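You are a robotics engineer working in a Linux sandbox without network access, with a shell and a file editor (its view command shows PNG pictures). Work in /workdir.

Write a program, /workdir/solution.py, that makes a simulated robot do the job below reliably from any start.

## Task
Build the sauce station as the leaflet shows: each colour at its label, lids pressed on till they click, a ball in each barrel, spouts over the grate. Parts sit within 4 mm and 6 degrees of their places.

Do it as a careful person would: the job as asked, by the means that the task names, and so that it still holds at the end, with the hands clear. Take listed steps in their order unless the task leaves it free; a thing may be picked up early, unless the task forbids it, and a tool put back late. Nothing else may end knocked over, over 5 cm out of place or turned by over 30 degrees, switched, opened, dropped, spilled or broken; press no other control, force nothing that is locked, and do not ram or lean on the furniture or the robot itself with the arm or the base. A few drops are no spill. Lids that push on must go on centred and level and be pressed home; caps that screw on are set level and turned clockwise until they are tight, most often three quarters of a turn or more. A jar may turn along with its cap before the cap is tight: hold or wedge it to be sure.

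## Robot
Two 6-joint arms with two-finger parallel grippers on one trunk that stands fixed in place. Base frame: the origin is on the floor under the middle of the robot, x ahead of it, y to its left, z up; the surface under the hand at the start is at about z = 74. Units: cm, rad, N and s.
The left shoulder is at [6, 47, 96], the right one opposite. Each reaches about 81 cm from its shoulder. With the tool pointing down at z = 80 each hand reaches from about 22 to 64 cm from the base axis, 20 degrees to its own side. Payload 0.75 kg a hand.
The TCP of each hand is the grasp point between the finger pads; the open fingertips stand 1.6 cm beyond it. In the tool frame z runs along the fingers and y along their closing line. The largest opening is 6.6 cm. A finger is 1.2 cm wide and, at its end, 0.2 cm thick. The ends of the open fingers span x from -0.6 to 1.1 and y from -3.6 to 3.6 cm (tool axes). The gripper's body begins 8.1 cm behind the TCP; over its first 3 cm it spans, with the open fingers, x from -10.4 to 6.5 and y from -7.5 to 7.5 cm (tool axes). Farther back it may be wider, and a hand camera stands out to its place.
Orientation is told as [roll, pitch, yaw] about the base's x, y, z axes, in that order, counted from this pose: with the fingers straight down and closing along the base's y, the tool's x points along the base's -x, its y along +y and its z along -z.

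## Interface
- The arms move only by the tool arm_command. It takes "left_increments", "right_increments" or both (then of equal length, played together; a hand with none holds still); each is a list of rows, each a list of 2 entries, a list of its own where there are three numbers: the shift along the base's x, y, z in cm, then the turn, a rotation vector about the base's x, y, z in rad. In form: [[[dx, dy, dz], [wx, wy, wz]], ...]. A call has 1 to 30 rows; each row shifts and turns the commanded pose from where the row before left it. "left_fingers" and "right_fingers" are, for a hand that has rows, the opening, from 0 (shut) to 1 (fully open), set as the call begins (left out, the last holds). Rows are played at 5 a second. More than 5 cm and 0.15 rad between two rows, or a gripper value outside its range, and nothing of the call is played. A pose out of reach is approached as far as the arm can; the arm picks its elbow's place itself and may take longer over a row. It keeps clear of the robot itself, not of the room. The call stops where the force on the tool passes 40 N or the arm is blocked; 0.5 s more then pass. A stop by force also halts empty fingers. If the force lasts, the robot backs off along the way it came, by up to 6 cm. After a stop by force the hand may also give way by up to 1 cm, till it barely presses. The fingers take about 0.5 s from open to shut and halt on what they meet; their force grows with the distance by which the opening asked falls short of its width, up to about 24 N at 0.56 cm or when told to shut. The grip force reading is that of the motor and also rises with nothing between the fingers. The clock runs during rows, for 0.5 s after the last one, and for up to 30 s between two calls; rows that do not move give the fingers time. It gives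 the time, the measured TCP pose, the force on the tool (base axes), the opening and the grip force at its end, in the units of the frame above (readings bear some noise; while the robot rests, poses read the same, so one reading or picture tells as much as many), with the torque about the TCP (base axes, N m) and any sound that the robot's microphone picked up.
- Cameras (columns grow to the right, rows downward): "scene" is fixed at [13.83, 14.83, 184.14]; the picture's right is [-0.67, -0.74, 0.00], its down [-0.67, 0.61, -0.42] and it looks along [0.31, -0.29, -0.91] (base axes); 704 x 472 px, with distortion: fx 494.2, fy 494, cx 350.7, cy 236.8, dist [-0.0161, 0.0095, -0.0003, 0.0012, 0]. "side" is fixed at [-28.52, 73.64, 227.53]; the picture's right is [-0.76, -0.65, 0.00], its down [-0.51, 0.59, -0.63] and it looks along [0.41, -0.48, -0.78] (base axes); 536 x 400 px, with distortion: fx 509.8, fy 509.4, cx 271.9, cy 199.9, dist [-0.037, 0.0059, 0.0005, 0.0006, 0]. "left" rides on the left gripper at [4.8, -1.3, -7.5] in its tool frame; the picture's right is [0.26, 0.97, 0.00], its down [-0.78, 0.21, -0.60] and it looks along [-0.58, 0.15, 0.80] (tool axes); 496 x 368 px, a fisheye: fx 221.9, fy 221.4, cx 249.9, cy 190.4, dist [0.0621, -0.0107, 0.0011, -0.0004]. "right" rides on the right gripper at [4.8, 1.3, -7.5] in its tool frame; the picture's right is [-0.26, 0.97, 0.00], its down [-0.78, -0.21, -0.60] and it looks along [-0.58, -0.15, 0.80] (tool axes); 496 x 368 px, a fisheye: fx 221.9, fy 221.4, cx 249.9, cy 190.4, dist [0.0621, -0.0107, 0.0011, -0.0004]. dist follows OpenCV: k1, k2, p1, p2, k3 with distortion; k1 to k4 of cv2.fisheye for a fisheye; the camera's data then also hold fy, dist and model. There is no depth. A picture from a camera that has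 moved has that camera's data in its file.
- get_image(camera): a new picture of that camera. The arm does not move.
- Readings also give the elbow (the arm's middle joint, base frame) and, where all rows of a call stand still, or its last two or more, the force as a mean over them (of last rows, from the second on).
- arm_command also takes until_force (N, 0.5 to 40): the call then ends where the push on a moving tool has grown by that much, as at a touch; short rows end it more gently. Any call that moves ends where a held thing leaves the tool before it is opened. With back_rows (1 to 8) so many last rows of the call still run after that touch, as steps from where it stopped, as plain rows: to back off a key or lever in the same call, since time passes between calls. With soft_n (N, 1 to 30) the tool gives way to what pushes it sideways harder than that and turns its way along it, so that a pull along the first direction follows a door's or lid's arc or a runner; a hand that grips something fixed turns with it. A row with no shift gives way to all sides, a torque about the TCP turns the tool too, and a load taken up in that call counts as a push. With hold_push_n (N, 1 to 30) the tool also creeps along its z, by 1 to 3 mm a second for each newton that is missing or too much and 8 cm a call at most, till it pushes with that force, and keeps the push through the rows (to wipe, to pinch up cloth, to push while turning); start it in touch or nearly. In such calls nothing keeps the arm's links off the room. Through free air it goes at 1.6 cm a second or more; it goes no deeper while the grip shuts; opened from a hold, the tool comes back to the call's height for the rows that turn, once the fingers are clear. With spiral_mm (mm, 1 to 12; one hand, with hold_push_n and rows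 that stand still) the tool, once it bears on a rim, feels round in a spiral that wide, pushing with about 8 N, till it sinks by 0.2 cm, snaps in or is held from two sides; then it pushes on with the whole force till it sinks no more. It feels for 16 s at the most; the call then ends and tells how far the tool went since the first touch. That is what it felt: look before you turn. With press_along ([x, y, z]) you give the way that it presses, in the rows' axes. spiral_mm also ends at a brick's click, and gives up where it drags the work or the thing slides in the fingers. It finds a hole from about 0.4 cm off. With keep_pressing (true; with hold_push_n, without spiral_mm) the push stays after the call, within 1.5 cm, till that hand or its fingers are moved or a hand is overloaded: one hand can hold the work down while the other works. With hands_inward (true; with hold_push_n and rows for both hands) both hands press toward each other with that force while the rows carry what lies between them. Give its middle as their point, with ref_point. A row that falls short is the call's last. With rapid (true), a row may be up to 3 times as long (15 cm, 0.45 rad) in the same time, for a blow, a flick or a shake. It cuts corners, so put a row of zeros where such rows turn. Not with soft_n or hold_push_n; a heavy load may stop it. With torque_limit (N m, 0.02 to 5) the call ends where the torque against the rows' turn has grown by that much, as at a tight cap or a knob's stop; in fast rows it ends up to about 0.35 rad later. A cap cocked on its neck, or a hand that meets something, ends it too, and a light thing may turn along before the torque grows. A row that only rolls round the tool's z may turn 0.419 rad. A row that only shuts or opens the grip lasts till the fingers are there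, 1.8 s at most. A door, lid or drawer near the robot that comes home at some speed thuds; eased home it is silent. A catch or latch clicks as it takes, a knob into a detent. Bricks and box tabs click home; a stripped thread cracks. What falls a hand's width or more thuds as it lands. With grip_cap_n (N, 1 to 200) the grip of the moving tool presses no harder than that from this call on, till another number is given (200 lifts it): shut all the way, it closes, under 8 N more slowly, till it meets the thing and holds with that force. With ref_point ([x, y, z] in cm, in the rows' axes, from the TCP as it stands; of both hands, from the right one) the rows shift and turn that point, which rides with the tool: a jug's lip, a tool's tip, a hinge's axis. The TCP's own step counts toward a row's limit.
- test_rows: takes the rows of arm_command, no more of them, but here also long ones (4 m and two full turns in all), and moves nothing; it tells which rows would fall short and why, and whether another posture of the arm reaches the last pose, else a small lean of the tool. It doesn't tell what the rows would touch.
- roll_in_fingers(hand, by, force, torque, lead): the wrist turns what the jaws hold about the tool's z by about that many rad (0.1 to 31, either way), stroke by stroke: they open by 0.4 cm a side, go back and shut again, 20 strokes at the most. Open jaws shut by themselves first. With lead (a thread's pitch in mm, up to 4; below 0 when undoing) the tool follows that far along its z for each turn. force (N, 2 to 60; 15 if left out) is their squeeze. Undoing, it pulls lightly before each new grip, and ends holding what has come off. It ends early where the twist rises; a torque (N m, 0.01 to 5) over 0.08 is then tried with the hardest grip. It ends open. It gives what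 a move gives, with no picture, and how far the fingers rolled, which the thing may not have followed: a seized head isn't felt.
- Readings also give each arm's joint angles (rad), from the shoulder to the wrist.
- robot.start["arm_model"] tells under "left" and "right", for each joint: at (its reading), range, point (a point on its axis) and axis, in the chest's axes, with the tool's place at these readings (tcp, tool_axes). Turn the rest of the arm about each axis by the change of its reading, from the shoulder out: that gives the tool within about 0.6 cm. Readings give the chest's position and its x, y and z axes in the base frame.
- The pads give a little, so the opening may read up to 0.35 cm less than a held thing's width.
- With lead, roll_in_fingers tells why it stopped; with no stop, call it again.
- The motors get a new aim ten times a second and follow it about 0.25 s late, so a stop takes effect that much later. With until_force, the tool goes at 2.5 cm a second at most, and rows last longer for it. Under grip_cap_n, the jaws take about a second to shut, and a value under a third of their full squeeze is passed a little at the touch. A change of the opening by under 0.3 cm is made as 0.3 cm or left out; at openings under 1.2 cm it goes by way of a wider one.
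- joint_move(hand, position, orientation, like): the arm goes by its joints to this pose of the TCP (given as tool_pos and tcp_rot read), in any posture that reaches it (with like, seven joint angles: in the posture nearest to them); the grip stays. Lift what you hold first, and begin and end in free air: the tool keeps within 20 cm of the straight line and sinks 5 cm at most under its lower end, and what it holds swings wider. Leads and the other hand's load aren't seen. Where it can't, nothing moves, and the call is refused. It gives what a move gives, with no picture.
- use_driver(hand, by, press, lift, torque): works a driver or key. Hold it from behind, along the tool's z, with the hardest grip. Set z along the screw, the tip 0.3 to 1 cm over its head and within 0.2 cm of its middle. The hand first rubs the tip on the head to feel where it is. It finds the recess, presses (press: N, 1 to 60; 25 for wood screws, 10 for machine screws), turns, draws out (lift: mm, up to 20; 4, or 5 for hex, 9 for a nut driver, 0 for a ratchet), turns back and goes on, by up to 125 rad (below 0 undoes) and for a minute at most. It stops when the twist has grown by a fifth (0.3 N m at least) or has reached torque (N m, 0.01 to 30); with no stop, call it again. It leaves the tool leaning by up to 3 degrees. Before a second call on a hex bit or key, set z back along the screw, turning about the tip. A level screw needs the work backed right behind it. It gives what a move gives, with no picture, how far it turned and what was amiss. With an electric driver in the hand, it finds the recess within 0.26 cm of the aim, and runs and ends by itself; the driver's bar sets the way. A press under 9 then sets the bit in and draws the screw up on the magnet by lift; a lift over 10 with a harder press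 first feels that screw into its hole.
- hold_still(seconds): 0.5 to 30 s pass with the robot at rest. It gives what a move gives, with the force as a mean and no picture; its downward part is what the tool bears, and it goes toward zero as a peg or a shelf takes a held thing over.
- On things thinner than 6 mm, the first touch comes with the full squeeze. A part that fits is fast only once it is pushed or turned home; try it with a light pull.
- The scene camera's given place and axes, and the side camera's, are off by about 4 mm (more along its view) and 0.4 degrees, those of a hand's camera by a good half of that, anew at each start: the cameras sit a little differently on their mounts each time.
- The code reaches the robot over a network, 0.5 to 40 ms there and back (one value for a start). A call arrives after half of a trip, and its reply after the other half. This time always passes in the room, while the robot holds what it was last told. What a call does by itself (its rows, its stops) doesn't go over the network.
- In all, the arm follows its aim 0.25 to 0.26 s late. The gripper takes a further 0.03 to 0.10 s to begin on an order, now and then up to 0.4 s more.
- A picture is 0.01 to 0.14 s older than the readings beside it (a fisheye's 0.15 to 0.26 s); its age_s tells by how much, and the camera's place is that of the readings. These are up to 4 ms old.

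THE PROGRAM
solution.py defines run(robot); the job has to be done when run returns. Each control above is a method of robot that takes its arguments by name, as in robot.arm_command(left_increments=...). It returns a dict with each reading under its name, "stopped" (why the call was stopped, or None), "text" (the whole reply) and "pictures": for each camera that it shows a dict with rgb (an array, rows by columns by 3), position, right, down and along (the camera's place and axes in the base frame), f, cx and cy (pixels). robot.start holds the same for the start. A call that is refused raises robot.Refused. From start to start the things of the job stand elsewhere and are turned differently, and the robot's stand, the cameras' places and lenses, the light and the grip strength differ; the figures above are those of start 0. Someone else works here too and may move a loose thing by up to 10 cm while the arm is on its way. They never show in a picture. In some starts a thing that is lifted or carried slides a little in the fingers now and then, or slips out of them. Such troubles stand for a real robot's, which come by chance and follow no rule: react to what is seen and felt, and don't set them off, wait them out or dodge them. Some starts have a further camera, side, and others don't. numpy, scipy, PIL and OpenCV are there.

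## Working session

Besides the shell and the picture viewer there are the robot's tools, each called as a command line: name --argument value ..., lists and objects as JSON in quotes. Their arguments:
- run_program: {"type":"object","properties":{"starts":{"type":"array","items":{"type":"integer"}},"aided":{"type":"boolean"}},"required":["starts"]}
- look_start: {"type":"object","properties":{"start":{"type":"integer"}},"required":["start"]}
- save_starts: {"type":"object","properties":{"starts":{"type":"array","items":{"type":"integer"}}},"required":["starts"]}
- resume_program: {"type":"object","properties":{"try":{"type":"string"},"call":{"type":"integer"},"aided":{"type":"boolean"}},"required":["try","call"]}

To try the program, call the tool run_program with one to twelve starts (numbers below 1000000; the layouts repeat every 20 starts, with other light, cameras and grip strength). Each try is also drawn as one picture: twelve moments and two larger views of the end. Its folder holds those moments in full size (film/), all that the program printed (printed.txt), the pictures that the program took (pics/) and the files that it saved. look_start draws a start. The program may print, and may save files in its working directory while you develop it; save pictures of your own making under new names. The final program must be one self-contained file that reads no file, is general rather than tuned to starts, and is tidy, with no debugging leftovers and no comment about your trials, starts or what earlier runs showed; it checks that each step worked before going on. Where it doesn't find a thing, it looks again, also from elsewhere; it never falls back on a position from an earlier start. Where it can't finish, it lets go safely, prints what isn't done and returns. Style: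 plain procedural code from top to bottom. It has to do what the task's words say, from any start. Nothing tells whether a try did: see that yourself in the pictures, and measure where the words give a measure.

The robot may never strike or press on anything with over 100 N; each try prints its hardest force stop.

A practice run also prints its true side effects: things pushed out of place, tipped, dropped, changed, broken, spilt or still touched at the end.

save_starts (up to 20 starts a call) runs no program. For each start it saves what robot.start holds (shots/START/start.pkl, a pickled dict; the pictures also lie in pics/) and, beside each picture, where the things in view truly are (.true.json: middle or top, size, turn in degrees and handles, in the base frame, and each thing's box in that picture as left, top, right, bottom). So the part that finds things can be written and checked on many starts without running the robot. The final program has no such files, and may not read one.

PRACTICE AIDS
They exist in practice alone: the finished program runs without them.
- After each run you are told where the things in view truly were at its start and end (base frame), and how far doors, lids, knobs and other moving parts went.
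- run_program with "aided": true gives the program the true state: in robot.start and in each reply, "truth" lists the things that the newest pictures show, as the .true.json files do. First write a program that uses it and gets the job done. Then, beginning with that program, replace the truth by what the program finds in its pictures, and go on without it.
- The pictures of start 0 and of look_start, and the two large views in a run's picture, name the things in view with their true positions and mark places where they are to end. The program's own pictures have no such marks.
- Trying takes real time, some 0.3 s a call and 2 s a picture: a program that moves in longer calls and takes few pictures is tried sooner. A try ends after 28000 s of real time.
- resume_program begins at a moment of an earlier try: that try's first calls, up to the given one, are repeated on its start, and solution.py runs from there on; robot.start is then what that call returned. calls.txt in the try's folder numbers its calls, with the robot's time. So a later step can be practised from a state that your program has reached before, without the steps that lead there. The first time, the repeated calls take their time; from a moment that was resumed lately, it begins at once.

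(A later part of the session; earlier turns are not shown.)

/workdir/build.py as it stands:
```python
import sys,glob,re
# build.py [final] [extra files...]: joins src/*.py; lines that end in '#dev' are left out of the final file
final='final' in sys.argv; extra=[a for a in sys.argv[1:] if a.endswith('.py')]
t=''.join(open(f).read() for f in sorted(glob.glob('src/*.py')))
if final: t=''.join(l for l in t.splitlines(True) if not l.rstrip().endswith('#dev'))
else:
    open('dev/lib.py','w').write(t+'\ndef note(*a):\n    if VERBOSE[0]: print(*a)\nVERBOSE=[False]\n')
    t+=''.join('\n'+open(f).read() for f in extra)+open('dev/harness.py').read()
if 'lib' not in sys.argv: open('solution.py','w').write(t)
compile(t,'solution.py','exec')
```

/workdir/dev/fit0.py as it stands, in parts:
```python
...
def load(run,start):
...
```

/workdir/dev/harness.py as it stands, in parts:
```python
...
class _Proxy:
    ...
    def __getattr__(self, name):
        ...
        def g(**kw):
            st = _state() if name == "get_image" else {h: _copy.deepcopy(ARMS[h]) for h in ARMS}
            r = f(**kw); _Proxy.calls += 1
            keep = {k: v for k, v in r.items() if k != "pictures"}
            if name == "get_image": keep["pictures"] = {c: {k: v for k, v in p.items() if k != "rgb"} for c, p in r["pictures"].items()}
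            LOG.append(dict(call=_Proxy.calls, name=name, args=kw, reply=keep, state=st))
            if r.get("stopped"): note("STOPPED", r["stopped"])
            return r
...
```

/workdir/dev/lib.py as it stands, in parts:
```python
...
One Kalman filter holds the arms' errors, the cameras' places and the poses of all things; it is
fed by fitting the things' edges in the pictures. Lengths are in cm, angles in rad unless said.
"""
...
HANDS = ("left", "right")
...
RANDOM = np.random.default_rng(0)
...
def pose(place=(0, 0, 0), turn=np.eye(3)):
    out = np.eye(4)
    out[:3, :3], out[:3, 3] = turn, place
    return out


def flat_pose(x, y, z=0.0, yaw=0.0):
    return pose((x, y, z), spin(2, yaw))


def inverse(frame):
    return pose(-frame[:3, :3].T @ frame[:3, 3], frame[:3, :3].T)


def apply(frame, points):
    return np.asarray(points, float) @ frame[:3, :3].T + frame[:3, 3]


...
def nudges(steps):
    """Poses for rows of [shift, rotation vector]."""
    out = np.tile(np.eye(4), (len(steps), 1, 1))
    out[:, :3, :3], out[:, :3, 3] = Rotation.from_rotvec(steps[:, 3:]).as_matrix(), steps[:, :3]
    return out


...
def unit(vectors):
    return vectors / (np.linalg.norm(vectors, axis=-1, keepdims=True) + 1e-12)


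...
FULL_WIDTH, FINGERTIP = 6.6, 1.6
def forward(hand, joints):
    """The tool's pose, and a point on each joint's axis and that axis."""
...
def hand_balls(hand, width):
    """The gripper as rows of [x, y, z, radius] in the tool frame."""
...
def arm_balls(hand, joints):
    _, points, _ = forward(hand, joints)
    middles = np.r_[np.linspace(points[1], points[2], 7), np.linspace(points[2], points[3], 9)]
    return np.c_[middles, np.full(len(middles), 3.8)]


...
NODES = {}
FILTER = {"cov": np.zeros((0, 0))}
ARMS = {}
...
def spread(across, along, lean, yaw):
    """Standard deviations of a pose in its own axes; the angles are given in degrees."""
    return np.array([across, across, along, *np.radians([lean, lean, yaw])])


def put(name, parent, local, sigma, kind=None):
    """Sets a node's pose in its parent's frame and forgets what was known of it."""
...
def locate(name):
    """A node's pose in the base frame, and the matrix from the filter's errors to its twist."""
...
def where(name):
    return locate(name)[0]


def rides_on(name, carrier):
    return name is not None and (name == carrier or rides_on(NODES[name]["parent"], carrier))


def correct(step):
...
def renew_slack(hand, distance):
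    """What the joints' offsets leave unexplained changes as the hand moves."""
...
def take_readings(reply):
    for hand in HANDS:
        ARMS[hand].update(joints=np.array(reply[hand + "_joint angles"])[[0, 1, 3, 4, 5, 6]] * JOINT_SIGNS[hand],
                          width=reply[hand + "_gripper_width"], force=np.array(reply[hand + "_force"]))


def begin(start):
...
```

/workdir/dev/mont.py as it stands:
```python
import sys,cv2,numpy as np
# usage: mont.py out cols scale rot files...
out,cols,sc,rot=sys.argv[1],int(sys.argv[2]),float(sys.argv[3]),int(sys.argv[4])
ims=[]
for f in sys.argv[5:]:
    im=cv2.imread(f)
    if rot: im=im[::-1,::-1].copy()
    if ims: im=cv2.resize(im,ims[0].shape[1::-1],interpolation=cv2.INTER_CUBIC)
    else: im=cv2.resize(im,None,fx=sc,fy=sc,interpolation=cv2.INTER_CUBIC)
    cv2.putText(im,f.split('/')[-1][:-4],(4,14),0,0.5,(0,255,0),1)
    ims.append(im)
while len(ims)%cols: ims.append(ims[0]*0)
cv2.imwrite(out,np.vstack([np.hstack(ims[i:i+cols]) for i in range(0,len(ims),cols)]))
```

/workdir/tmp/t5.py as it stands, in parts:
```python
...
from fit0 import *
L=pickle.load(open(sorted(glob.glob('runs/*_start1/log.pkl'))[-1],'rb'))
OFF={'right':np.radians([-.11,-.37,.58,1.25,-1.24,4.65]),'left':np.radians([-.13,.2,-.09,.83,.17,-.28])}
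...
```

```bash
cd /workdir; cat > src/b_shapes.py <<'E'


# ---------------------------------------------------------------- the kit's shapes

# Each part has its origin at its foot and z along its axis; the station's front is its -y.
BLOCK_X, BLOCK_FRONT, BLOCK_BACK, BLOCK_TOP = 13.5, -1.12, 7.6, 6.6
HOLE_PITCH, HOLE_Y, HOLE_R, HOLE_FLOOR = 8.6, 3.09, 2.94, 0.4
APRON_X, APRON_FRONT, APRON_TOP = 13.45, -7.6, 1.6
RECESS_X, RECESS_FRONT, RECESS_BACK, RECESS_FLOOR = 12.27, -7.35, -1.8, 1.2
LABEL_X, LABEL_LOW, LABEL_HIGH = 3.48, 3.48, 6.02
JAR_R, JAR_BORE, JAR_TOP = 2.62, 2.37, 10.0
LID_R, LID_HOLE, LID_PLUG, LID_RIM, LID_TOP = 2.85, 1.23, 2.35, 0.65, 1.61
TUBE_R, NECK_R, BORE_R, FLANGE_R, FLANGE_LOW, FLANGE_HIGH, BARREL_TOP = 1.2, 1.19, 0.85, 1.8, 9.83, 10.2, 12.0
BALL_R = 0.63
COIL_R, WIRE_R, COIL_PITCH, COIL_PHASE, SPRING_TOP = 1.5, 0.11, 0.85, 0.0, 4.5
ROD_R, HEAD_R, HEAD_LOW, HEAD_TOP = 0.78, 1.71, 7.46, 9.31
SPOUT_R, SPOUT_Z, SPOUT_BEND, SPOUT_END, SPOUT_DROP = 0.43, 8.4, 6.3, 7.5, 1.2
GRATE_X, GRATE_Y, GRATE_TOP, PLATE_X, PLATE_Y = 12.0, 2.5, 1.2, 11.6, 2.1
TRAY_FLOOR, TRAY_TOP = 0.4, 1.05
JAR_TRAY_X, JAR_TRAY_NEAR, JAR_TRAY_FAR, SEAT_PITCH = 13.4, -4.8, 24.0, 7.0
PUMP_TRAY_LEFT, PUMP_TRAY_RIGHT, PUMP_TRAY_NEAR, PUMP_TRAY_FAR = -9.5, 17.1, -11.8, 17.5
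SOCKET_PITCH, SOCKET_TOP, BARREL_SOCKET_R, ROD_SOCKET_R, ROD_SOCKET_Y = 6.6, 3.83, 1.68, 1.27, 13.7
TIP_BACK, TIP_FRONT, TIP_THICK, PAD_BACK, PAD_GAP, EDGE_FRONT, EDGE_THICK = -0.6, 0.6, 0.2, -1.8, 0.1, 1.8, 1.6


def curve(points, radius=0.0):
    """One edge; with a radius, the two outlines of a tube round it."""
    points = np.asarray(points, float)
    rows = np.c_[(points[1:] + points[:-1]) / 2, np.diff(points, axis=0), np.full(len(points) - 1, radius)]
    return np.r_[rows, rows * [1, 1, 1, -1, -1, -1, 1]] if radius else rows


def line(start, end, count, radius=0.0):
    return curve(np.linspace(start, end, count + 1), radius)


def ring(r, z, count, x=0.0, y=0.0, radius=0.0):
    angles, r = np.linspace(0, 2 * np.pi, count + 1), r / np.cos(np.pi / count)
    return curve(np.c_[x + r * np.cos(angles), y + r * np.sin(angles), np.full(count + 1, z)], radius)


def wall(r, low, high, count, x=0.0, y=0.0):
    return line((x, y, low), (x, y, high), count, r)


def rectangle(left, right, near, far, z, corner, counts):
    return ([line((left + corner, y, z), (right - corner, y, z), counts[0]) for y in (near, far)]
            + [line((x, near + corner, z), (x, far - corner, z), counts[1]) for x in (left, right)])


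def shape(edges, boxes=(), cylinders=()):
    """Edges to look for, and solids that hide and obstruct: (low, high) and (x, y, r, low, high)."""
    return {"edges": np.vstack(edges), "group": np.repeat(np.arange(len(edges)), [len(edge) for edge in edges]),
            "boxes": np.array(boxes, float), "cylinders": np.array(cylinders, float)}


def station_shape():
    holes = (-HOLE_PITCH, 0, HOLE_PITCH)
    edges = rectangle(-BLOCK_X, BLOCK_X, BLOCK_FRONT, BLOCK_BACK, BLOCK_TOP, 0.5, (36, 14))
    edges += [ring(HOLE_R, BLOCK_TOP, 44, x, HOLE_Y) for x in holes]
    edges += rectangle(-RECESS_X, RECESS_X, RECESS_FRONT, RECESS_BACK, APRON_TOP, 0.2, (24, 8))
    edges += [line((-APRON_X, APRON_FRONT, z), (APRON_X, APRON_FRONT, z), 24) for z in (0, APRON_TOP)]
    edges += [line((-BLOCK_X, BLOCK_BACK, 0), (BLOCK_X, BLOCK_BACK, 0), 24)]
    for side in (-1, 1):
        edges += [line((side * APRON_X, APRON_FRONT, APRON_TOP), (side * APRON_X, BLOCK_FRONT, APRON_TOP), 10),
                  line((side * BLOCK_X, APRON_FRONT, 0), (side * BLOCK_X, BLOCK_BACK, 0), 16)]
    for x in holes:
        edges += [line((x - LABEL_X, BLOCK_FRONT, z), (x + LABEL_X, BLOCK_FRONT, z), 8) for z in (LABEL_LOW, LABEL_HIGH)]
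        edges += [line((end, BLOCK_FRONT, LABEL_LOW), (end, BLOCK_FRONT, LABEL_HIGH), 4) for end in (x - LABEL_X, x + LABEL_X)]
    return shape(edges, [((-BLOCK_X, BLOCK_FRONT, 0), (BLOCK_X, BLOCK_BACK, BLOCK_TOP)),
                         ((-APRON_X, APRON_FRONT, 0), (APRON_X, BLOCK_FRONT, APRON_TOP))])


def pump_tray_shape():
    sockets = [(x, y, r, 0, SOCKET_TOP) for x in (-SOCKET_PITCH, 0, SOCKET_PITCH)
               for y, r in ((0, BARREL_SOCKET_R), (ROD_SOCKET_Y, ROD_SOCKET_R))]
    edges = rectangle(PUMP_TRAY_LEFT, PUMP_TRAY_RIGHT, PUMP_TRAY_NEAR, PUMP_TRAY_FAR, TRAY_TOP, 1.2, (30, 30))
    for x, y, r, _, top in sockets:
        edges += [ring(r, top, 18, x, y), ring(r, TRAY_FLOOR, 18, x, y), wall(r, TRAY_FLOOR + 0.2, top - 0.2, 5, x, y)]
    return shape(edges, cylinders=sockets)


def spring_shape():
    heights = np.linspace(WIRE_R + 0.3, SPRING_TOP - WIRE_R - 0.3, 100)
    angles = COIL_PHASE + 2 * np.pi * (heights - SPRING_TOP / 2) / COIL_PITCH
    return shape([ring(COIL_R, WIRE_R, 26, radius=WIRE_R), ring(COIL_R, SPRING_TOP - WIRE_R, 26, radius=WIRE_R),
                  curve(np.c_[COIL_R * np.cos(angles), COIL_R * np.sin(angles), heights], WIRE_R)],
                 cylinders=[(0, 0, COIL_R + WIRE_R, 0, SPRING_TOP)])


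def fingers_shape():
    """The outline of the fully open fingers as their own camera sees it."""
    edges = []
    for side in (-1, 1):
        back, front, pad, edge = ((x, side * (FULL_WIDTH / 2 + y), z) for x, y, z in (
            (TIP_BACK, 0, FINGERTIP), (TIP_FRONT, 0, FINGERTIP), (PAD_BACK, PAD_GAP, -1.5), (EDGE_FRONT, EDGE_THICK, -1.5)))
        edges += [line(back, front, 6), line(back, pad, 14), line(np.add(front, (0, side * TIP_THICK, 0)), edge, 14)]
    return shape(edges)


def make_shapes():
    return {
        "station": station_shape(),
        "jar tray": shape(rectangle(-JAR_TRAY_X, JAR_TRAY_X, JAR_TRAY_NEAR, JAR_TRAY_FAR, TRAY_TOP, 1.2, (30, 30))),
        "pump tray": pump_tray_shape(),
        "fingers": fingers_shape(),
        "grate": shape(rectangle(-GRATE_X, GRATE_X, -GRATE_Y, GRATE_Y, GRATE_TOP, 0.3, (30, 10))
                       + rectangle(-GRATE_X, GRATE_X, -GRATE_Y, GRATE_Y, 0, 0.3, (30, 10))
                       + rectangle(-PLATE_X, PLATE_X, -PLATE_Y, PLATE_Y, GRATE_TOP, 0.1, (30, 10)),
                       [((-GRATE_X, -GRATE_Y, 0), (GRATE_X, GRATE_Y, GRATE_TOP))]),
        "jar": shape([ring(JAR_R, JAR_TOP, 40), ring(JAR_BORE, JAR_TOP, 30), ring(JAR_R, 0, 40), wall(JAR_R, 0.2, JAR_TOP - 0.2, 22)],
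                     cylinders=[(0, 0, JAR_R, 0, JAR_TOP)]),
        "lid": shape([ring(LID_R, LID_TOP, 44), ring(LID_HOLE, LID_TOP, 26), ring(LID_R, LID_RIM, 44), ring(LID_PLUG, 0, 30)],
                     cylinders=[(0, 0, LID_R, LID_RIM, LID_TOP), (0, 0, LID_PLUG, 0, LID_RIM)]),
        "barrel": shape([ring(NECK_R, BARREL_TOP, 22), ring(BORE_R, BARREL_TOP, 20), ring(FLANGE_R, FLANGE_HIGH, 28),
                         ring(FLANGE_R, FLANGE_LOW, 28), ring(TUBE_R, 0, 20), wall(TUBE_R, 0.2, FLANGE_LOW, 24),
                         wall(NECK_R, FLANGE_HIGH + 0.1, BARREL_TOP - 0.1, 5)],
                        cylinders=[(0, 0, TUBE_R, 0, FLANGE_LOW), (0, 0, FLANGE_R, FLANGE_LOW, FLANGE_HIGH),
                                   (0, 0, NECK_R, FLANGE_HIGH, BARREL_TOP)]),
        "ball": shape([ring(BALL_R, 0, 20) + [0, 0, BALL_R, 0, 0, 0, 0]], cylinders=[(0, 0, 0.8 * BALL_R, 0.2 * BALL_R, 1.8 * BALL_R)]),
        "spring": spring_shape(),
        "plunger": shape([ring(HEAD_R, HEAD_TOP, 28), ring(HEAD_R, HEAD_LOW, 28), ring(ROD_R, 0, 16),
                          wall(HEAD_R, HEAD_LOW + 0.1, HEAD_TOP - 0.1, 4), wall(ROD_R, 0.2, HEAD_LOW, 20),
                          line((0, -HEAD_R - 0.1, SPOUT_Z), (0, -SPOUT_BEND, SPOUT_Z), 14, SPOUT_R),
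                          line((0, -SPOUT_BEND, SPOUT_Z), (0, -SPOUT_END, SPOUT_Z - SPOUT_DROP), 5, SPOUT_R)],
                         [((-0.35, -SPOUT_BEND, SPOUT_Z - 0.35), (0.35, 0, SPOUT_Z + 0.35)),
                          ((-0.35, -SPOUT_END, SPOUT_Z - SPOUT_DROP), (0.35, -SPOUT_BEND, SPOUT_Z))],
                         [(0, 0, ROD_R, 0, HEAD_LOW), (0, 0, HEAD_R, HEAD_LOW, HEAD_TOP)]),
    }


SHAPES = make_shapes()
E
cat > src/d_vision.py <<'E'


# ---------------------------------------------------------------- seeing

def project(view, points):
    """Pixels of points that are given in the camera's frame."""
    x, y, z, k = points[..., 0], points[..., 1], points[..., 2], view["dist"]
    if view["model"] == "fisheye":
        r = np.sqrt(x * x + y * y) + 1e-9
        angle = np.arctan2(r, z)
        square = angle * angle
        scale = angle * (1 + square * (k[0] + square * (k[1] + square * (k[2] + square * k[3])))) / r
        u, v = x * scale, y * scale
    else:
        x, y = x / z, y / z
        square = x * x + y * y
        scale = 1 + square * (k[0] + square * (k[1] + square * k[4]))
        u = x * scale + 2 * k[2] * x * y + k[3] * (square + 2 * x * x)
        v = y * scale + 2 * k[3] * x * y + k[2] * (square + 2 * y * y)
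    return np.stack([view["f"] * u + view["cx"], view["fy"] * v + view["cy"]], -1)


def sample(image, pixels, mode=cv2.INTER_LINEAR):
    return cv2.remap(image, np.asarray(pixels, np.float32), None, mode)


def prepare(picture, camera):
    """Adds a smoothed picture, its usable area, its noise and a map of its edges' directions."""
    view = dict(picture, camera=camera + " camera", dist=[float(k) for k in picture["dist"]], maps={})
    image = cv2.GaussianBlur(16 * np.sqrt(picture["rgb"].astype(np.float32) + 8), (0, 0), 0.7)
    grid = np.dstack(np.meshgrid(np.arange(image.shape[1]), np.arange(image.shape[0]))).astype(np.float32)
    usable = np.zeros(image.shape[:2], np.uint8)
    usable[4:-4, 4:-4] = 1
    if view["model"] == "fisheye":
        usable[np.hypot(grid[..., 0] - view["cx"], grid[..., 1] - view["cy"]) > 1.1 * view["f"]] = 0
    gx, gy = cv2.Sobel(image, -1, 1, 0, scale=0.125), cv2.Sobel(image, -1, 0, 1, scale=0.125)
    doubled = np.dstack([(gx * gx - gy * gy).sum(2), (2 * gx * gy).sum(2)])
    strength = np.sqrt(np.hypot(doubled[..., 0], doubled[..., 1])) + 1e-6
    angle = np.arctan2(doubled[..., 1], doubled[..., 0]) / 2
    across = np.dstack([np.cos(angle), np.sin(angle)])
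    crest = (strength >= sample(strength, grid + across)) & (strength > sample(strength, grid - across))
    view.update(image=image, usable=usable, noise=max(0.7, float(np.percentile(strength[usable > 0], 40))))
    view["edges"] = doubled * (crest * usable * trust(view, strength) / strength ** 2)[..., None].astype(np.float32)
    return view


def trust(view, strength):
    excess = np.maximum(strength - 2 * view["noise"], 0)
    return excess / (excess + 3)


def outline(kind, eye):
    """Points and tangents of a shape's edges as seen from a point, all in the shape's frame."""
    edges = SHAPES[kind]["edges"]
    points, tangents, radius = edges[:, :3], edges[:, 3:6], edges[:, 6:]
    if kind == "ball":
        middle = points.mean(0)
        facing = Rotation.align_vectors([eye - middle], [(0, 0, 1)])[0].as_matrix()
        return middle + (points - middle) @ facing.T, tangents @ facing.T
    axis, sight = unit(tangents), eye - points
    sight = sight - axis * (sight * axis).sum(1, keepdims=True)
    lead = np.minimum(radius / (np.linalg.norm(sight, axis=1, keepdims=True) + 1e-9), 0.99)
    return points + radius * (lead * unit(sight) + np.sqrt(1 - lead ** 2) * np.cross(axis, unit(sight))), tangents


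def behind(kind, points, eye, margin):
    """Which points a shape's solids hide from the eye, all in the shape's frame."""
    ray = eye - points
    ray[abs(ray) < 1e-9] = 1e-9
    hidden = np.zeros(len(points), bool)
    for low, high in SHAPES[kind]["boxes"]:
        a, b = (low - margin - points) / ray, (high + margin - points) / ray
        hidden |= np.minimum(np.maximum(a, b).min(1), 1) > np.maximum(np.minimum(a, b).max(1), 0)
    for x, y, r, low, high in SHAPES[kind]["cylinders"]:
        a, b, off = (low - margin - points[:, 2]) / ray[:, 2], (high + margin - points[:, 2]) / ray[:, 2], points[:, :2] - (x, y)
        square, cross = (ray[:, :2] ** 2).sum(1), (off * ray[:, :2]).sum(1)
        root = np.sqrt(np.maximum(cross ** 2 - square * ((off ** 2).sum(1) - (r + margin) ** 2), 0))
        hidden |= (np.minimum(np.minimum(np.maximum(a, b), (root - cross) / square), 1)
                   > np.maximum(np.maximum(np.minimum(a, b), -(root + cross) / square), 0))
    return hidden


def robot_balls(hand, joints=None, width=None):
    """One arm and its gripper as balls in the base frame."""
    joints = (ARMS[hand]["joints"] if joints is None else joints) + NODES[hand + " joints"]["pose"]
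    balls = hand_balls(hand, ARMS[hand]["width"] if width is None else width)
    return np.r_[np.c_[apply(forward(hand, joints)[0] @ NODES[hand]["pose"], balls[:, :3]), balls[:, 3]], arm_balls(hand, joints)]


def things():
    return [name for name, node in NODES.items() if node["kind"] and name not in HANDS and not node["lost"]]


def in_sight(view, points, owners):
    """Which points of the base frame show in the picture, past the robot and the other things."""
    camera = where(view["camera"])
    eye, local = camera[:3, 3], apply(inverse(camera), points)
    seen = local[:, 2] > 0.3 * np.linalg.norm(local, axis=1)
    if seen.any():
        seen[seen] = sample(view["usable"], project(view, local[seen])[None], cv2.INTER_NEAREST)[0] > 0
    balls = np.vstack([robot_balls(hand) for hand in HANDS])
    balls = balls[apply(inverse(camera), balls[:, :3])[:, 2] > balls[:, 3]]
    test = np.nonzero(seen & ~np.isin(owners, HANDS))[0]
    reach = np.linalg.norm(points[test] - eye, axis=1, keepdims=True)
    along = (points[test] - eye) / reach @ (balls[:, :3] - eye).T
    seen[test] = ~((((balls[:, :3] - eye) ** 2).sum(1) - along ** 2 < (balls[:, 3] + 0.12) ** 2) & (along < reach)).any(1)
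    for name in things():
        test = np.nonzero(seen & (owners != name))[0]
        into = inverse(where(name))
        seen[test] = ~behind(NODES[name]["kind"], apply(into, points[test]), apply(into, eye), -0.02)
    return seen


def own_outline(name, eye):
    """A thing's edges that it does not hide itself, from an eye in its frame: points, tangents, groups."""
    kind = NODES[name]["kind"]
    points, tangents = outline(kind, eye)
    keep = np.ones(len(points), bool) if kind in ("ball", "spring") else ~behind(kind, points, eye, -0.03)
    return points[keep], tangents[keep], SHAPES[kind]["group"][keep]


def visible_edges(view, names):
    """For each thing that shows, its visible edges in its own frame."""
    eye, frames = where(view["camera"])[:3, 3], {name: where(name) for name in names}
    found = {name: own_outline(name, apply(inverse(frames[name]), eye)) for name in names}
    owners = np.repeat(names, [len(found[name][0]) for name in names])
    seen = in_sight(view, np.vstack([apply(frames[name], found[name][0]) for name in names]), owners)
    return {name: [part[seen[owners == name]] for part in found[name]] for name in names if seen[owners == name].sum() >= 6}


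def rate(view, points, tangents, frames, blur):
    """For many poses in the camera's frame: how much of these edges the picture shows, from -1 to 1."""
    if blur not in view["maps"]:
        view["maps"][blur] = np.clip(cv2.GaussianBlur(view["edges"], (0, 0), blur) * blur * 2.5, -1, 1)
    points, tangents, scores = points.astype(np.float32), tangents.astype(np.float32), []
    for part in np.array_split(frames.astype(np.float32), 1 + len(frames) * len(points) // 40000):
        turns = part[:, :3, :3].transpose(0, 2, 1)
        places = points @ turns + part[:, None, :3, 3]
        pixels = project(view, places)
        run = project(view, places + tangents @ turns) - pixels
        du, dv, edges = run[..., 0], run[..., 1], sample(view["maps"][blur], pixels)
        length = np.sqrt(du * du + dv * dv) + 1e-6
        weight = np.minimum(length, 4)
        match = (edges[..., 0] * (dv * dv - du * du) - edges[..., 1] * 2 * du * dv) / length ** 2
        scores.append((weight * np.maximum(match, -0.2)).sum(1) / weight.sum(1))
    return np.concatenate(scores)


def best_step(view, points, tangents, frame, cov, blurs):
    """The step of a pose, drawn with this covariance, that best lays the edges on the picture's."""
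    keep = RANDOM.permutation(len(points))[:260]
    values, vectors = np.linalg.eigh(cov)
    root = vectors * np.sqrt(np.maximum(values, 0))
    draws = RANDOM.normal(size=(900, 6)) * 1.2
    draws[0] = 0
    for blur in blurs:
        scores = rate(view, points[keep], tangents[keep], frame @ nudges(draws @ root.T), blur) - 0.003 * (draws ** 2).sum(1)
        best = draws[np.argsort(-scores)[:30]]
        picks = RANDOM.integers(30, size=(2, 420))
        draws = np.r_[best, best[np.minimum(*picks)] + 0.6 * RANDOM.normal(size=(420, 30)) @ (best - best.mean(0)) / np.sqrt(30)]
    return root @ best[:4].mean(0)


def relative(view, name):
    """A thing's pose in the camera's frame, and the matrix from the filter's errors to steps of that pose."""
    (camera, camera_twist), (frame, twist) = locate(view["camera"]), locate(name)
    twist, back = twist - camera_twist, frame[:3, :3].T
    return inverse(camera) @ frame, np.r_[back @ (twist[:3] + np.cross(twist[3:].T, frame[:3, 3]).T), back @ twist[3:]]


def edge_rows(view, frame, points, tangents):
    """Pixels, normals and weights of edge points, and how a step of the pose moves them across the edge."""
    places = apply(frame, points)
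    pixels = project(view, places)
    slopes = np.stack([(project(view, places + 1e-3 * axis) - pixels) * 1e3 for axis in frame[:3, :3].T], -1)
    run = np.einsum("nij,nj->ni", slopes, tangents)
    normals = unit(run[:, ::-1] * (1, -1))
    across = np.einsum("ni,nij->nj", normals, slopes)
    return pixels, normals, np.minimum(np.linalg.norm(run, axis=1) / 4, 1), np.c_[across, np.cross(points, across)]


def edge_offsets(view, pixels, normals, sigma):
    """How far along its normal the likeliest edge lies from each pixel, and the trust in that edge."""
    offsets = np.arange(-2.5 * sigma - 1.5, 2.5 * sigma + 1.6, 0.5)
    spots = pixels[:, None] + offsets[:, None] * normals[:, None]
    left, middle, right = (sample(view["image"], spots + side * (normals[:, None, ::-1] * (1, -1))) for side in (-1.3, 0, 1.3))
    profile = (left + middle + right) / 3
    slope = np.linalg.norm(profile[:, 2:] - profile[:, :-2], axis=2)
    askew = np.linalg.norm(left - right, axis=2)[:, 2:-2] / 2.6
    before, peak, after = slope[:, :-2], slope[:, 1:-1], slope[:, 2:]
    worth = (peak >= before) * (peak > after) * trust(view, 1.3 * peak) * (askew < 0.6 * peak + 0.5)
    pick = (np.arange(len(pixels)), (worth * np.exp(-0.5 * (offsets[2:-2] / (1.5 * sigma)) ** 2)).argmax(1))
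    fine = 0.25 * (before - after)[pick] / np.minimum((before - 2 * peak + after)[pick], -1e-6)
    return offsets[2:-2][pick[1]] + np.clip(fine, -0.25, 0.25), worth[pick]


def evidence(view, frame, edges, sigma):
    """What a thing's edges tell of its pose: information matrix and vector, share found, amount in view."""
    points, tangents, groups = edges
    pixels, normals, weights, rows = edge_rows(view, frame, points, tangents)
    offsets, worth = edge_offsets(view, pixels, normals, sigma)
    found = (weights * (worth > 0.1) * (abs(offsets) < 1.1)).sum() / weights.sum()
    sure = weights * worth / (1 + (offsets / (1.5 * sigma)) ** 2) ** 2 / (0.5 ** 2 + sigma ** 2)
    both = np.c_[rows, offsets]
    gram = both.T @ (sure[:, None] * both)
    for group in np.unique(groups):
        member = groups == group
        common, bias = sure[member] @ both[member], 0.2 ** 2 + (0.02 * np.linalg.norm(rows[member, :3], axis=1).mean()) ** 2
        gram -= np.outer(common, common) / (sure[member].sum() + 1 / bias)
    return gram[:6, :6], gram[:6, 6], found, weights.sum()


def pixel_doubt(view, frame, edges, cov):
    rows = edge_rows(view, frame, *edges[:2])[3]
    return np.sqrt(((rows @ cov) * rows).sum(1).mean())


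def blurs_for(doubt):
    return (6, 4, 4, 2.5, 2.5, 1.5, 1.5) if doubt > 8 else (2.5, 2.5, 1.5, 1.5) if doubt > 3.5 else (1.5, 1.5, 1)


def observe(view, names=None):
    """Fits the things' edges and updates the filter; gives for each the share and amount of its edges found."""
    names, own = list(names or things()), NODES[view["camera"]]["parent"]
    if own and ARMS[own]["width"] > FULL_WIDTH - 0.06 and not carried(own):
        names.append(own)
    cov, total = FILTER["cov"], np.zeros(len(FILTER["cov"]))
    seen = visible_edges(view, names)
    standing = [name for name in seen if not any(rides_on(name, hand) for hand in HANDS)]

    # Coarse search: first for the camera against all that stands, then for each thing that is still in doubt.
    rough = cov
    leader = sorted(standing, key=lambda name: -len(seen[name][0]))[:1]
    for name, together in [(name, standing) for name in leader] + [(name, [name]) for name in seen]:
        frame, link = relative(view, name)
        local_cov = link @ rough @ link.T
        doubt = pixel_doubt(view, frame, seen[name], local_cov)
        if doubt > 1.5:
            moves = [inverse(frame) @ relative(view, member)[0] for member in together]
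            points = np.vstack([apply(move, seen[member][0]) for move, member in zip(moves, together)])
            tangents = np.vstack([seen[member][1] @ move[:3, :3].T for move, member in zip(moves, together)])
            step = best_step(view, points, tangents, frame, local_cov, blurs_for(doubt))
            rows = edge_rows(view, frame, points, tangents)[3]
            firm = rows.T @ rows / len(rows) * 8
            gain = rough @ link.T @ np.linalg.solve(np.eye(6) + firm @ local_cov, firm)
            if len(together) == 1 and rate(view, points, tangents, frame @ nudges(step[None]), 1.5)[0] < 0.2:
                continue
            rough, total = rough - gain @ link @ rough, total + gain @ step
            correct(gain @ step)
            if doubt > 4:
                seen.update(visible_edges(view, names))

    # Fine fit of all together; a thing whose edges are mostly missing has no say.
    report = {}
    for sigma in (2.0, 1.3, 0.9, 0.7, 0.7):
        if sigma == 0.9:
            seen = visible_edges(view, names)
        info, pull = np.zeros_like(cov), np.zeros(len(cov))
        for name, edges in seen.items():
            frame, link = relative(view, name)
            matrix, vector, found, amount = evidence(view, frame, edges, sigma)
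            report[name] = (found, amount)
            if sigma > 1 or found > 0.35:
                info, pull = info + link.T @ matrix @ link, pull + link.T @ vector
        after = np.linalg.solve(np.eye(len(cov)) + cov @ info, cov)
        step = after @ (pull + info @ total) - total
        correct(step)
        total = total + step
    FILTER["cov"] = (after + after.T) / 2
    return report


def carried(hand):
    return [name for name in things() if rides_on(name, hand)]


def look(robot, camera, names=None):
    view = prepare(robot.get_image(camera=camera)["pictures"][camera], camera)
    view["report"] = observe(view, names)
    return view
E
python build.py lib
cat > dev/tools.py <<'E'
import sys,pickle,json,glob,copy,time,os
sys.path.insert(0,'/workdir/dev')
import numpy as np, cv2
import lib
from lib import *
np.set_printoptions(precision=2,suppress=True,linewidth=220)
def rundir(r):
    return r if os.path.isdir(str(r)) else sorted(glob.glob(f'/workdir/runs/*_start{r}'))[-1]
def loadrun(r):
    d=rundir(r); L=pickle.load(open(d+'/log.pkl','rb')); L['dir']=d
    st=dict(L['start']); st['pictures']={}
    for c in('left','right','scene'):
        p=json.load(open(f'{d}/pics/000_{c}.json')); p['rgb']=cv2.imread(f'{d}/pics/000_{c}.png')[...,::-1].copy(); st['pictures'][c]=p
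    L['start']=st; return L
def picture(L,e):
    c=e['args']['camera']; p=dict(e['reply']['pictures'][c]); p['rgb']=cv2.imread(f"{L['dir']}/pics/{e['call']:03d}_{c}.png")[...,::-1].copy(); return prepare(p,c)
def getstate(): return copy.deepcopy(dict(NODES=NODES,ARMS=ARMS,FILTER=FILTER))
def setstate(s):
    s=copy.deepcopy(s)
    for k,d in(('NODES',NODES),('ARMS',ARMS),('FILTER',FILTER)): d.clear(); d.update(s[k])
    FILTER['cov']=FILTER['cov'].astype(float)
def draw(view,names=None,s=2,crop=None,text=''):
    im=cv2.resize((255*(view['rgb'][...,::-1]/255.)**.7).astype(np.uint8),None,fx=s,fy=s,interpolation=cv2.INTER_CUBIC)
    own=NODES[view['camera']]['parent']; names=list(names or things())+([own] if own and ARMS[own]['width']>6.54 and not carried(own) else [])
    for n,e in visible_edges(view,names).items():
        px,nr,w,_=edge_rows(view,relative(view,n)[0],*e[:2]); off,wo=edge_offsets(view,px,nr,.7)
        for u,o,k in zip(px,off,wo): cv2.circle(im,tuple(np.round(((u+.5)*s-.5)*16).astype(int)),13,(0,255,0) if k>.1 and abs(o)<1.1 else (255,0,255),-1,cv2.LINE_AA,4)
    if crop is not None:
        c=(project(view,apply(inverse(where(view['camera'])),crop[0]))*s).astype(int); h=crop[1]; im=cv2.copyMakeBorder(im,2000,2000,2000,2000,0)[2000+c[1]-h:2000+c[1]+h,2000+c[0]-h:2000+c[0]+h]
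    im=(im[::-1,::-1] if own else im).copy(); cv2.putText(im,text,(4,16),0,.55,(0,255,255),1); return im
def sheet(ims,cols,out='/workdir/tmp/a.png'):
    ims=[cv2.resize(i,ims[0].shape[1::-1]) for i in ims]
    while len(ims)%cols: ims.append(ims[0]*0)
    cv2.imwrite(out,np.vstack([np.hstack(ims[i:i+cols]) for i in range(0,len(ims),cols)]))
def from_truth(T,sg=0.03):
    g=lambda n:sorted([t for t in T if n in t['name']],key=lambda t:-t['centre'][1])
    t=g('station')[0]; put('station','table',flat_pose(*t['centre'][:2],0,np.radians(t['yaw'])),spread(sg,0,0,.3),'station')
    for kind,n in(('jar tray','ball'),('pump tray','barrel')):
        b=np.array([t['centre'] for t in g(n)]); v=b[2]-b[0]; put(kind,'table',flat_pose(*b.mean(0)[:2],0,np.arctan2(v[1],v[0])),spread(sg,0,0,.3),kind)
    def add(name,kind,tray,c,z,yaw,s): put(name,tray,inverse(where(tray))@flat_pose(c[0],c[1],z,np.radians(yaw)),s,kind)
    for i in range(3):
        add(f'jar {i}','jar','jar tray',g('jar')[i]['centre'],74.4,0,spread(.05,0,0,0))
        add(f'ball {i}','ball','jar tray',g('ball')[i]['centre'],75.22-lib.BALL_R,0,spread(.05,.05,0,0))
        put(f'lid {i}','jar tray',flat_pose((i-1)*8.4,9.5,.4),spread(1,0,0,0),'lid')
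        add(f'barrel {i}','barrel','pump tray',g('barrel')[i]['centre'],74.4,0,spread(.08,0,1,0))
        add(f'spring {i}','spring','pump tray',g('spring')[i]['centre'],74.4,g('spring')[i]['yaw'],spread(.05,0,0,1))
        t=g('plunger')[i]; put(f'plunger {i}','pump tray',flat_pose((i-1)*6.6,13.7,.4),spread(.15,.05,2,3),'plunger')
    put('grate','pump tray',flat_pose(13.9,3,.4,np.pi/2),spread(.6,0,0,2),'grate')
def replay(L,each=None,truth=True):
    begin(L['start']); first=True
    for e in L['log']:
        if e['name']!='get_image':
            old={h:ARMS[h]['joints'] for h in HANDS}; take_readings(e['reply'])
            for h in HANDS:
                d=40*np.linalg.norm(ARMS[h]['joints']-old[h])
                if d>.05: renew_slack(h,d)
        else:
            v=picture(L,e)
            if first and truth: from_truth(e['reply']['truth'])
            first=False; t=time.time(); v['report']=observe(v); v['dt']=time.time()-t
            if each: each(v,e)
E
cat > tmp/t6.py <<'E'
from tools import *
L=loadrun(sys.argv[1]); ims=[]
def each(v,e):
    print(e['call'],v['camera'][:5],round(v['dt'],2),round(v['noise'],1),' '.join(f"{n[:3]}{n[-1]}:{f:.1f}" for n,(f,a) in v['report'].items()))
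    ims.append(draw(v,s=1.5,text=str(e['call'])))
replay(L,each)
for h in HANDS: print(np.degrees(NODES[h+' joints']['pose']),NODES[h+' camera']['pose'][:3,3])
sheet([ims[i] for i in(2,4,7,8)],2)
E
PYTHONPATH=dev python tmp/t6.py 2
```

```text
Traceback (most recent call last):
  File "/workdir/tmp/t6.py", line 1, in <module>
    from tools import *
  File "/workdir/dev/tools.py", line 3, in <module>
    import numpy as np, cv2
ModuleNotFoundError: No module named 'cv2'
```

```bash
cd /workdir; echo $PYTHONPATH; cat > py <<'E'
#!/bin/bash
PYTHONPATH=/workdir/dev:$PYTHONPATH exec python "$@"
E
chmod +x py; ./py tmp/t6.py 2; python dev/mont.py tmp/b.png 2 1.5 1 $(ls runs/008_start36/pics/*right.png | sed -n '2p;3p') $(ls runs/008_start29/pics/*right.png | sed -n '2p;3p')
```

```text
Traceback (most recent call last):
  File "/workdir/tmp/t6.py", line 6, in <module>
    replay(L,each)
    ~~~~~~^^^^^^^^
  File "/workdir/dev/tools.py", line 58, in replay
    v=picture(L,e)
  File "/workdir/dev/tools.py", line 16, in picture
    c=e['args']['camera']; p=dict(e['reply']['pictures'][c]); p['rgb']=cv2.imread(f"{L['dir']}/pics/{e['call']:03d}_{c}.png")[...,::-1].copy(); return prepare(p,c)
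                                                                       ~~~~~~~~~~~~~~~~~~~~~~~~~~~~~~~~~~~~~~~~~~~~~~~~~~~~~~^^^^^^^^^^
TypeError: 'NoneType' object is not subscriptable
```

View /workdir/tmp/b.png

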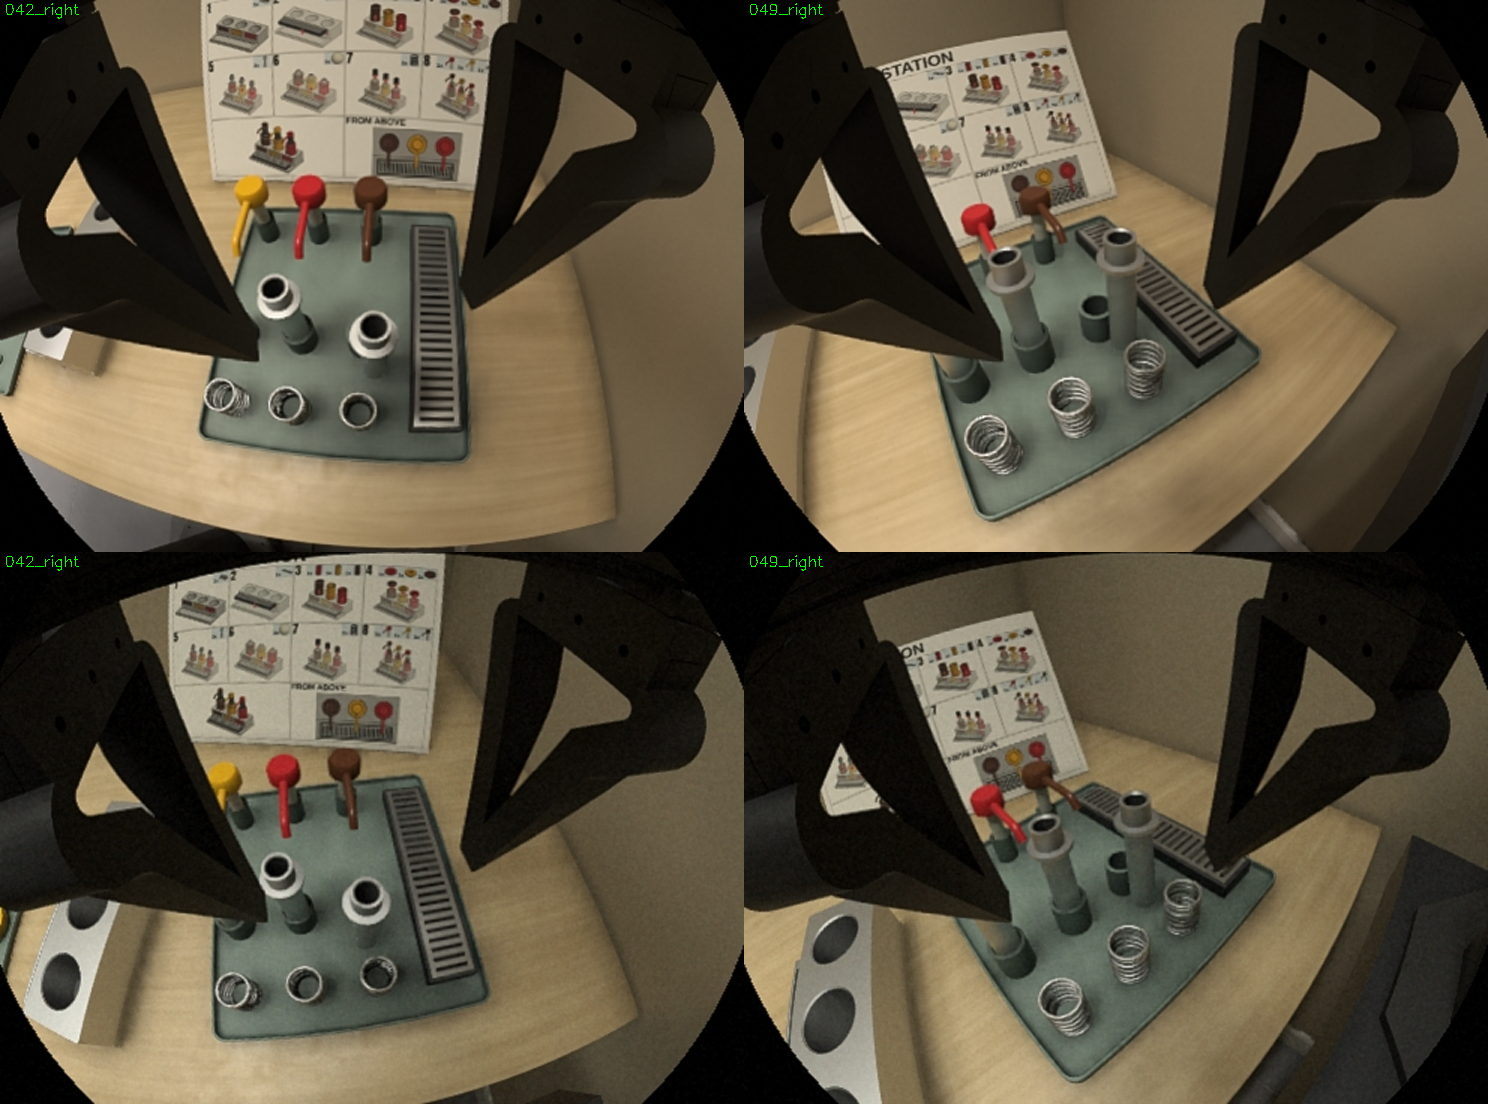

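```bash
cd /workdir; ls runs/007_start2/pics | grep png | tr '\n' ' '; head -14 runs/007_start2/calls.txt | tr '\n' ';'; python - <<'E'
import re
s=open('dev/tools.py').read()
s=s.replace("""    L['start']=st; return L""","""    fs=sorted((f for f in glob.glob(d+'/pics/*.png') if '/000_' not in f),key=lambda f:int(os.path.basename(f).split('_')[0])); gs=[e for e in L['log'] if e['name']=='get_image']
    for e,f in zip(gs[::-1],fs[::-1]): e['file']=f
    L['start']=st; return L""").replace("""cv2.imread(f"{L['dir']}/pics/{e['call']:03d}_{c}.png")""","cv2.imread(e['file'])")
s=s.replace("""b=np.array([t['centre'] for t in g(n)]); v=b[2]-b[0]; put(kind,'table',flat_pose(*b.mean(0)[:2],0,np.arctan2(v[1],v[0])),spread(sg,0,0,.3),kind)""","""b=np.array([t['centre'] for t in g(n)]); v=b[2]-b[0]
        if n=='barrel' and np.linalg.norm(b[0]+b[2]-2*b[1])>.5: b[2]=2*b[1]-b[0]; v=b[2]-b[0]
        put(kind,'table',flat_pose(*b.mean(0)[:2],0,np.arctan2(v[1],v[0])),spread(sg,0,0,.3),kind)""")
open('dev/tools.py','w').write(s)
E
./py tmp/t6.py 2
```

```text
000_left.png 000_right.png 000_scene.png 000_side.png 008_scene.png 011_left.png 017_left.png 023_left.png 029_left.png 035_left.png 042_right.png 049_right.png 055_right.png 061_right.png 067_right.png 1 0.8 s joint_move;2 1.5 s joint_move;3 8.1 s arm_command;4 12.4 s arm_command;5 17.0 s arm_command;6 17.0 s get_image;7 22.8 s arm_command;8 22.8 s get_image;9 23.9 s arm_command;10 25.1 s arm_command;11 26.4 s arm_command;12 31.6 s arm_command;13 31.6 s get_image;14 32.7 s arm_command;6 scene 0.69 1.2 stan:0.9 jary:0.7 pumy:0.7 jar0:0.7 bal0:1.0 lid0:1.0 bar0:0.8 spr0:0.8 plu0:0.9 jar1:0.8 bal1:0.9 lid1:1.0 bar1:0.8 spr1:0.6 plu1:1.0 jar2:0.8 bal2:0.9 lid2:1.0 bar2:0.8 spr2:0.7 plu2:0.8 grae:0.8
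8 left  0.34 1.8 stan:0.8 jary:1.0 jar0:0.7 bal0:1.0 lid0:1.0 jar1:0.8 bal1:1.0 lid1:1.0 jar2:0.9 bal2:1.0 lid2:0.7 left:0.2
13 left  0.22 1.7 stan:1.0 jary:1.0 jar0:0.8 bal0:0.9 lid0:0.8 jar1:0.9 bal1:0.4 lid1:0.9 jar2:1.0 bal2:0.2 lid2:0.6 left:0.2
18 left  0.23 1.9 stan:0.9 jary:0.6 pumy:0.8 plu0:0.8 jar1:0.8 lid1:0.7 plu1:0.7 jar2:0.8 lid2:1.0 left:0.4
23 left  0.14 1.9 stan:0.8 jary:0.9 pumy:0.7 plu0:0.8 plu1:0.1 jar2:0.6 lid2:1.0
28 left  0.11 1.8 jary:0.8 jar0:1.0 bal0:1.0 lid0:0.9 jar1:0.7 bal1:1.0
34 right 0.44 1.3 stan:0.9 pumy:0.8 spr0:0.6 plu0:0.8 bar1:0.9 spr1:0.6 plu1:0.8 lid2:0.2 bar2:0.9 spr2:0.7 plu2:0.7 grae:0.8 rigt:0.4
39 right 0.24 1.2 stan:0.8 pumy:0.8 spr0:0.6 bar1:0.8 spr1:0.6 plu1:0.7 bar2:0.7 spr2:0.5 plu2:0.8 grae:0.7 rigt:0.2
44 right 0.23 1.1 stan:0.9 jary:0.9 pumy:0.8 bar0:0.9 spr0:0.5 plu0:0.9 bar1:0.9 plu1:0.8 jar2:0.9 plu2:0.8 grae:0.5 rigt:0.2
49 right 0.17 1.2 stan:0.8 jary:1.0 pumy:0.5 bar0:0.8 plu0:0.7 jar2:1.0
54 right 0.19 1.3 stan:0.5 jary:0.9 pumy:0.6 bal0:0.4 spr0:0.6 bal1:0.4 spr1:0.6 plu1:0.2 bal2:0.2 bar2:0.2 spr2:0.7 grae:0.6
[-0.7   0.19  0.22  2.87  0.21 -2.71] [ 4.29 -1.32 -7.64]
[-0.67  0.72 -0.94  1.26  2.47 -5.83] [ 4.58  1.15 -7.33]
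```

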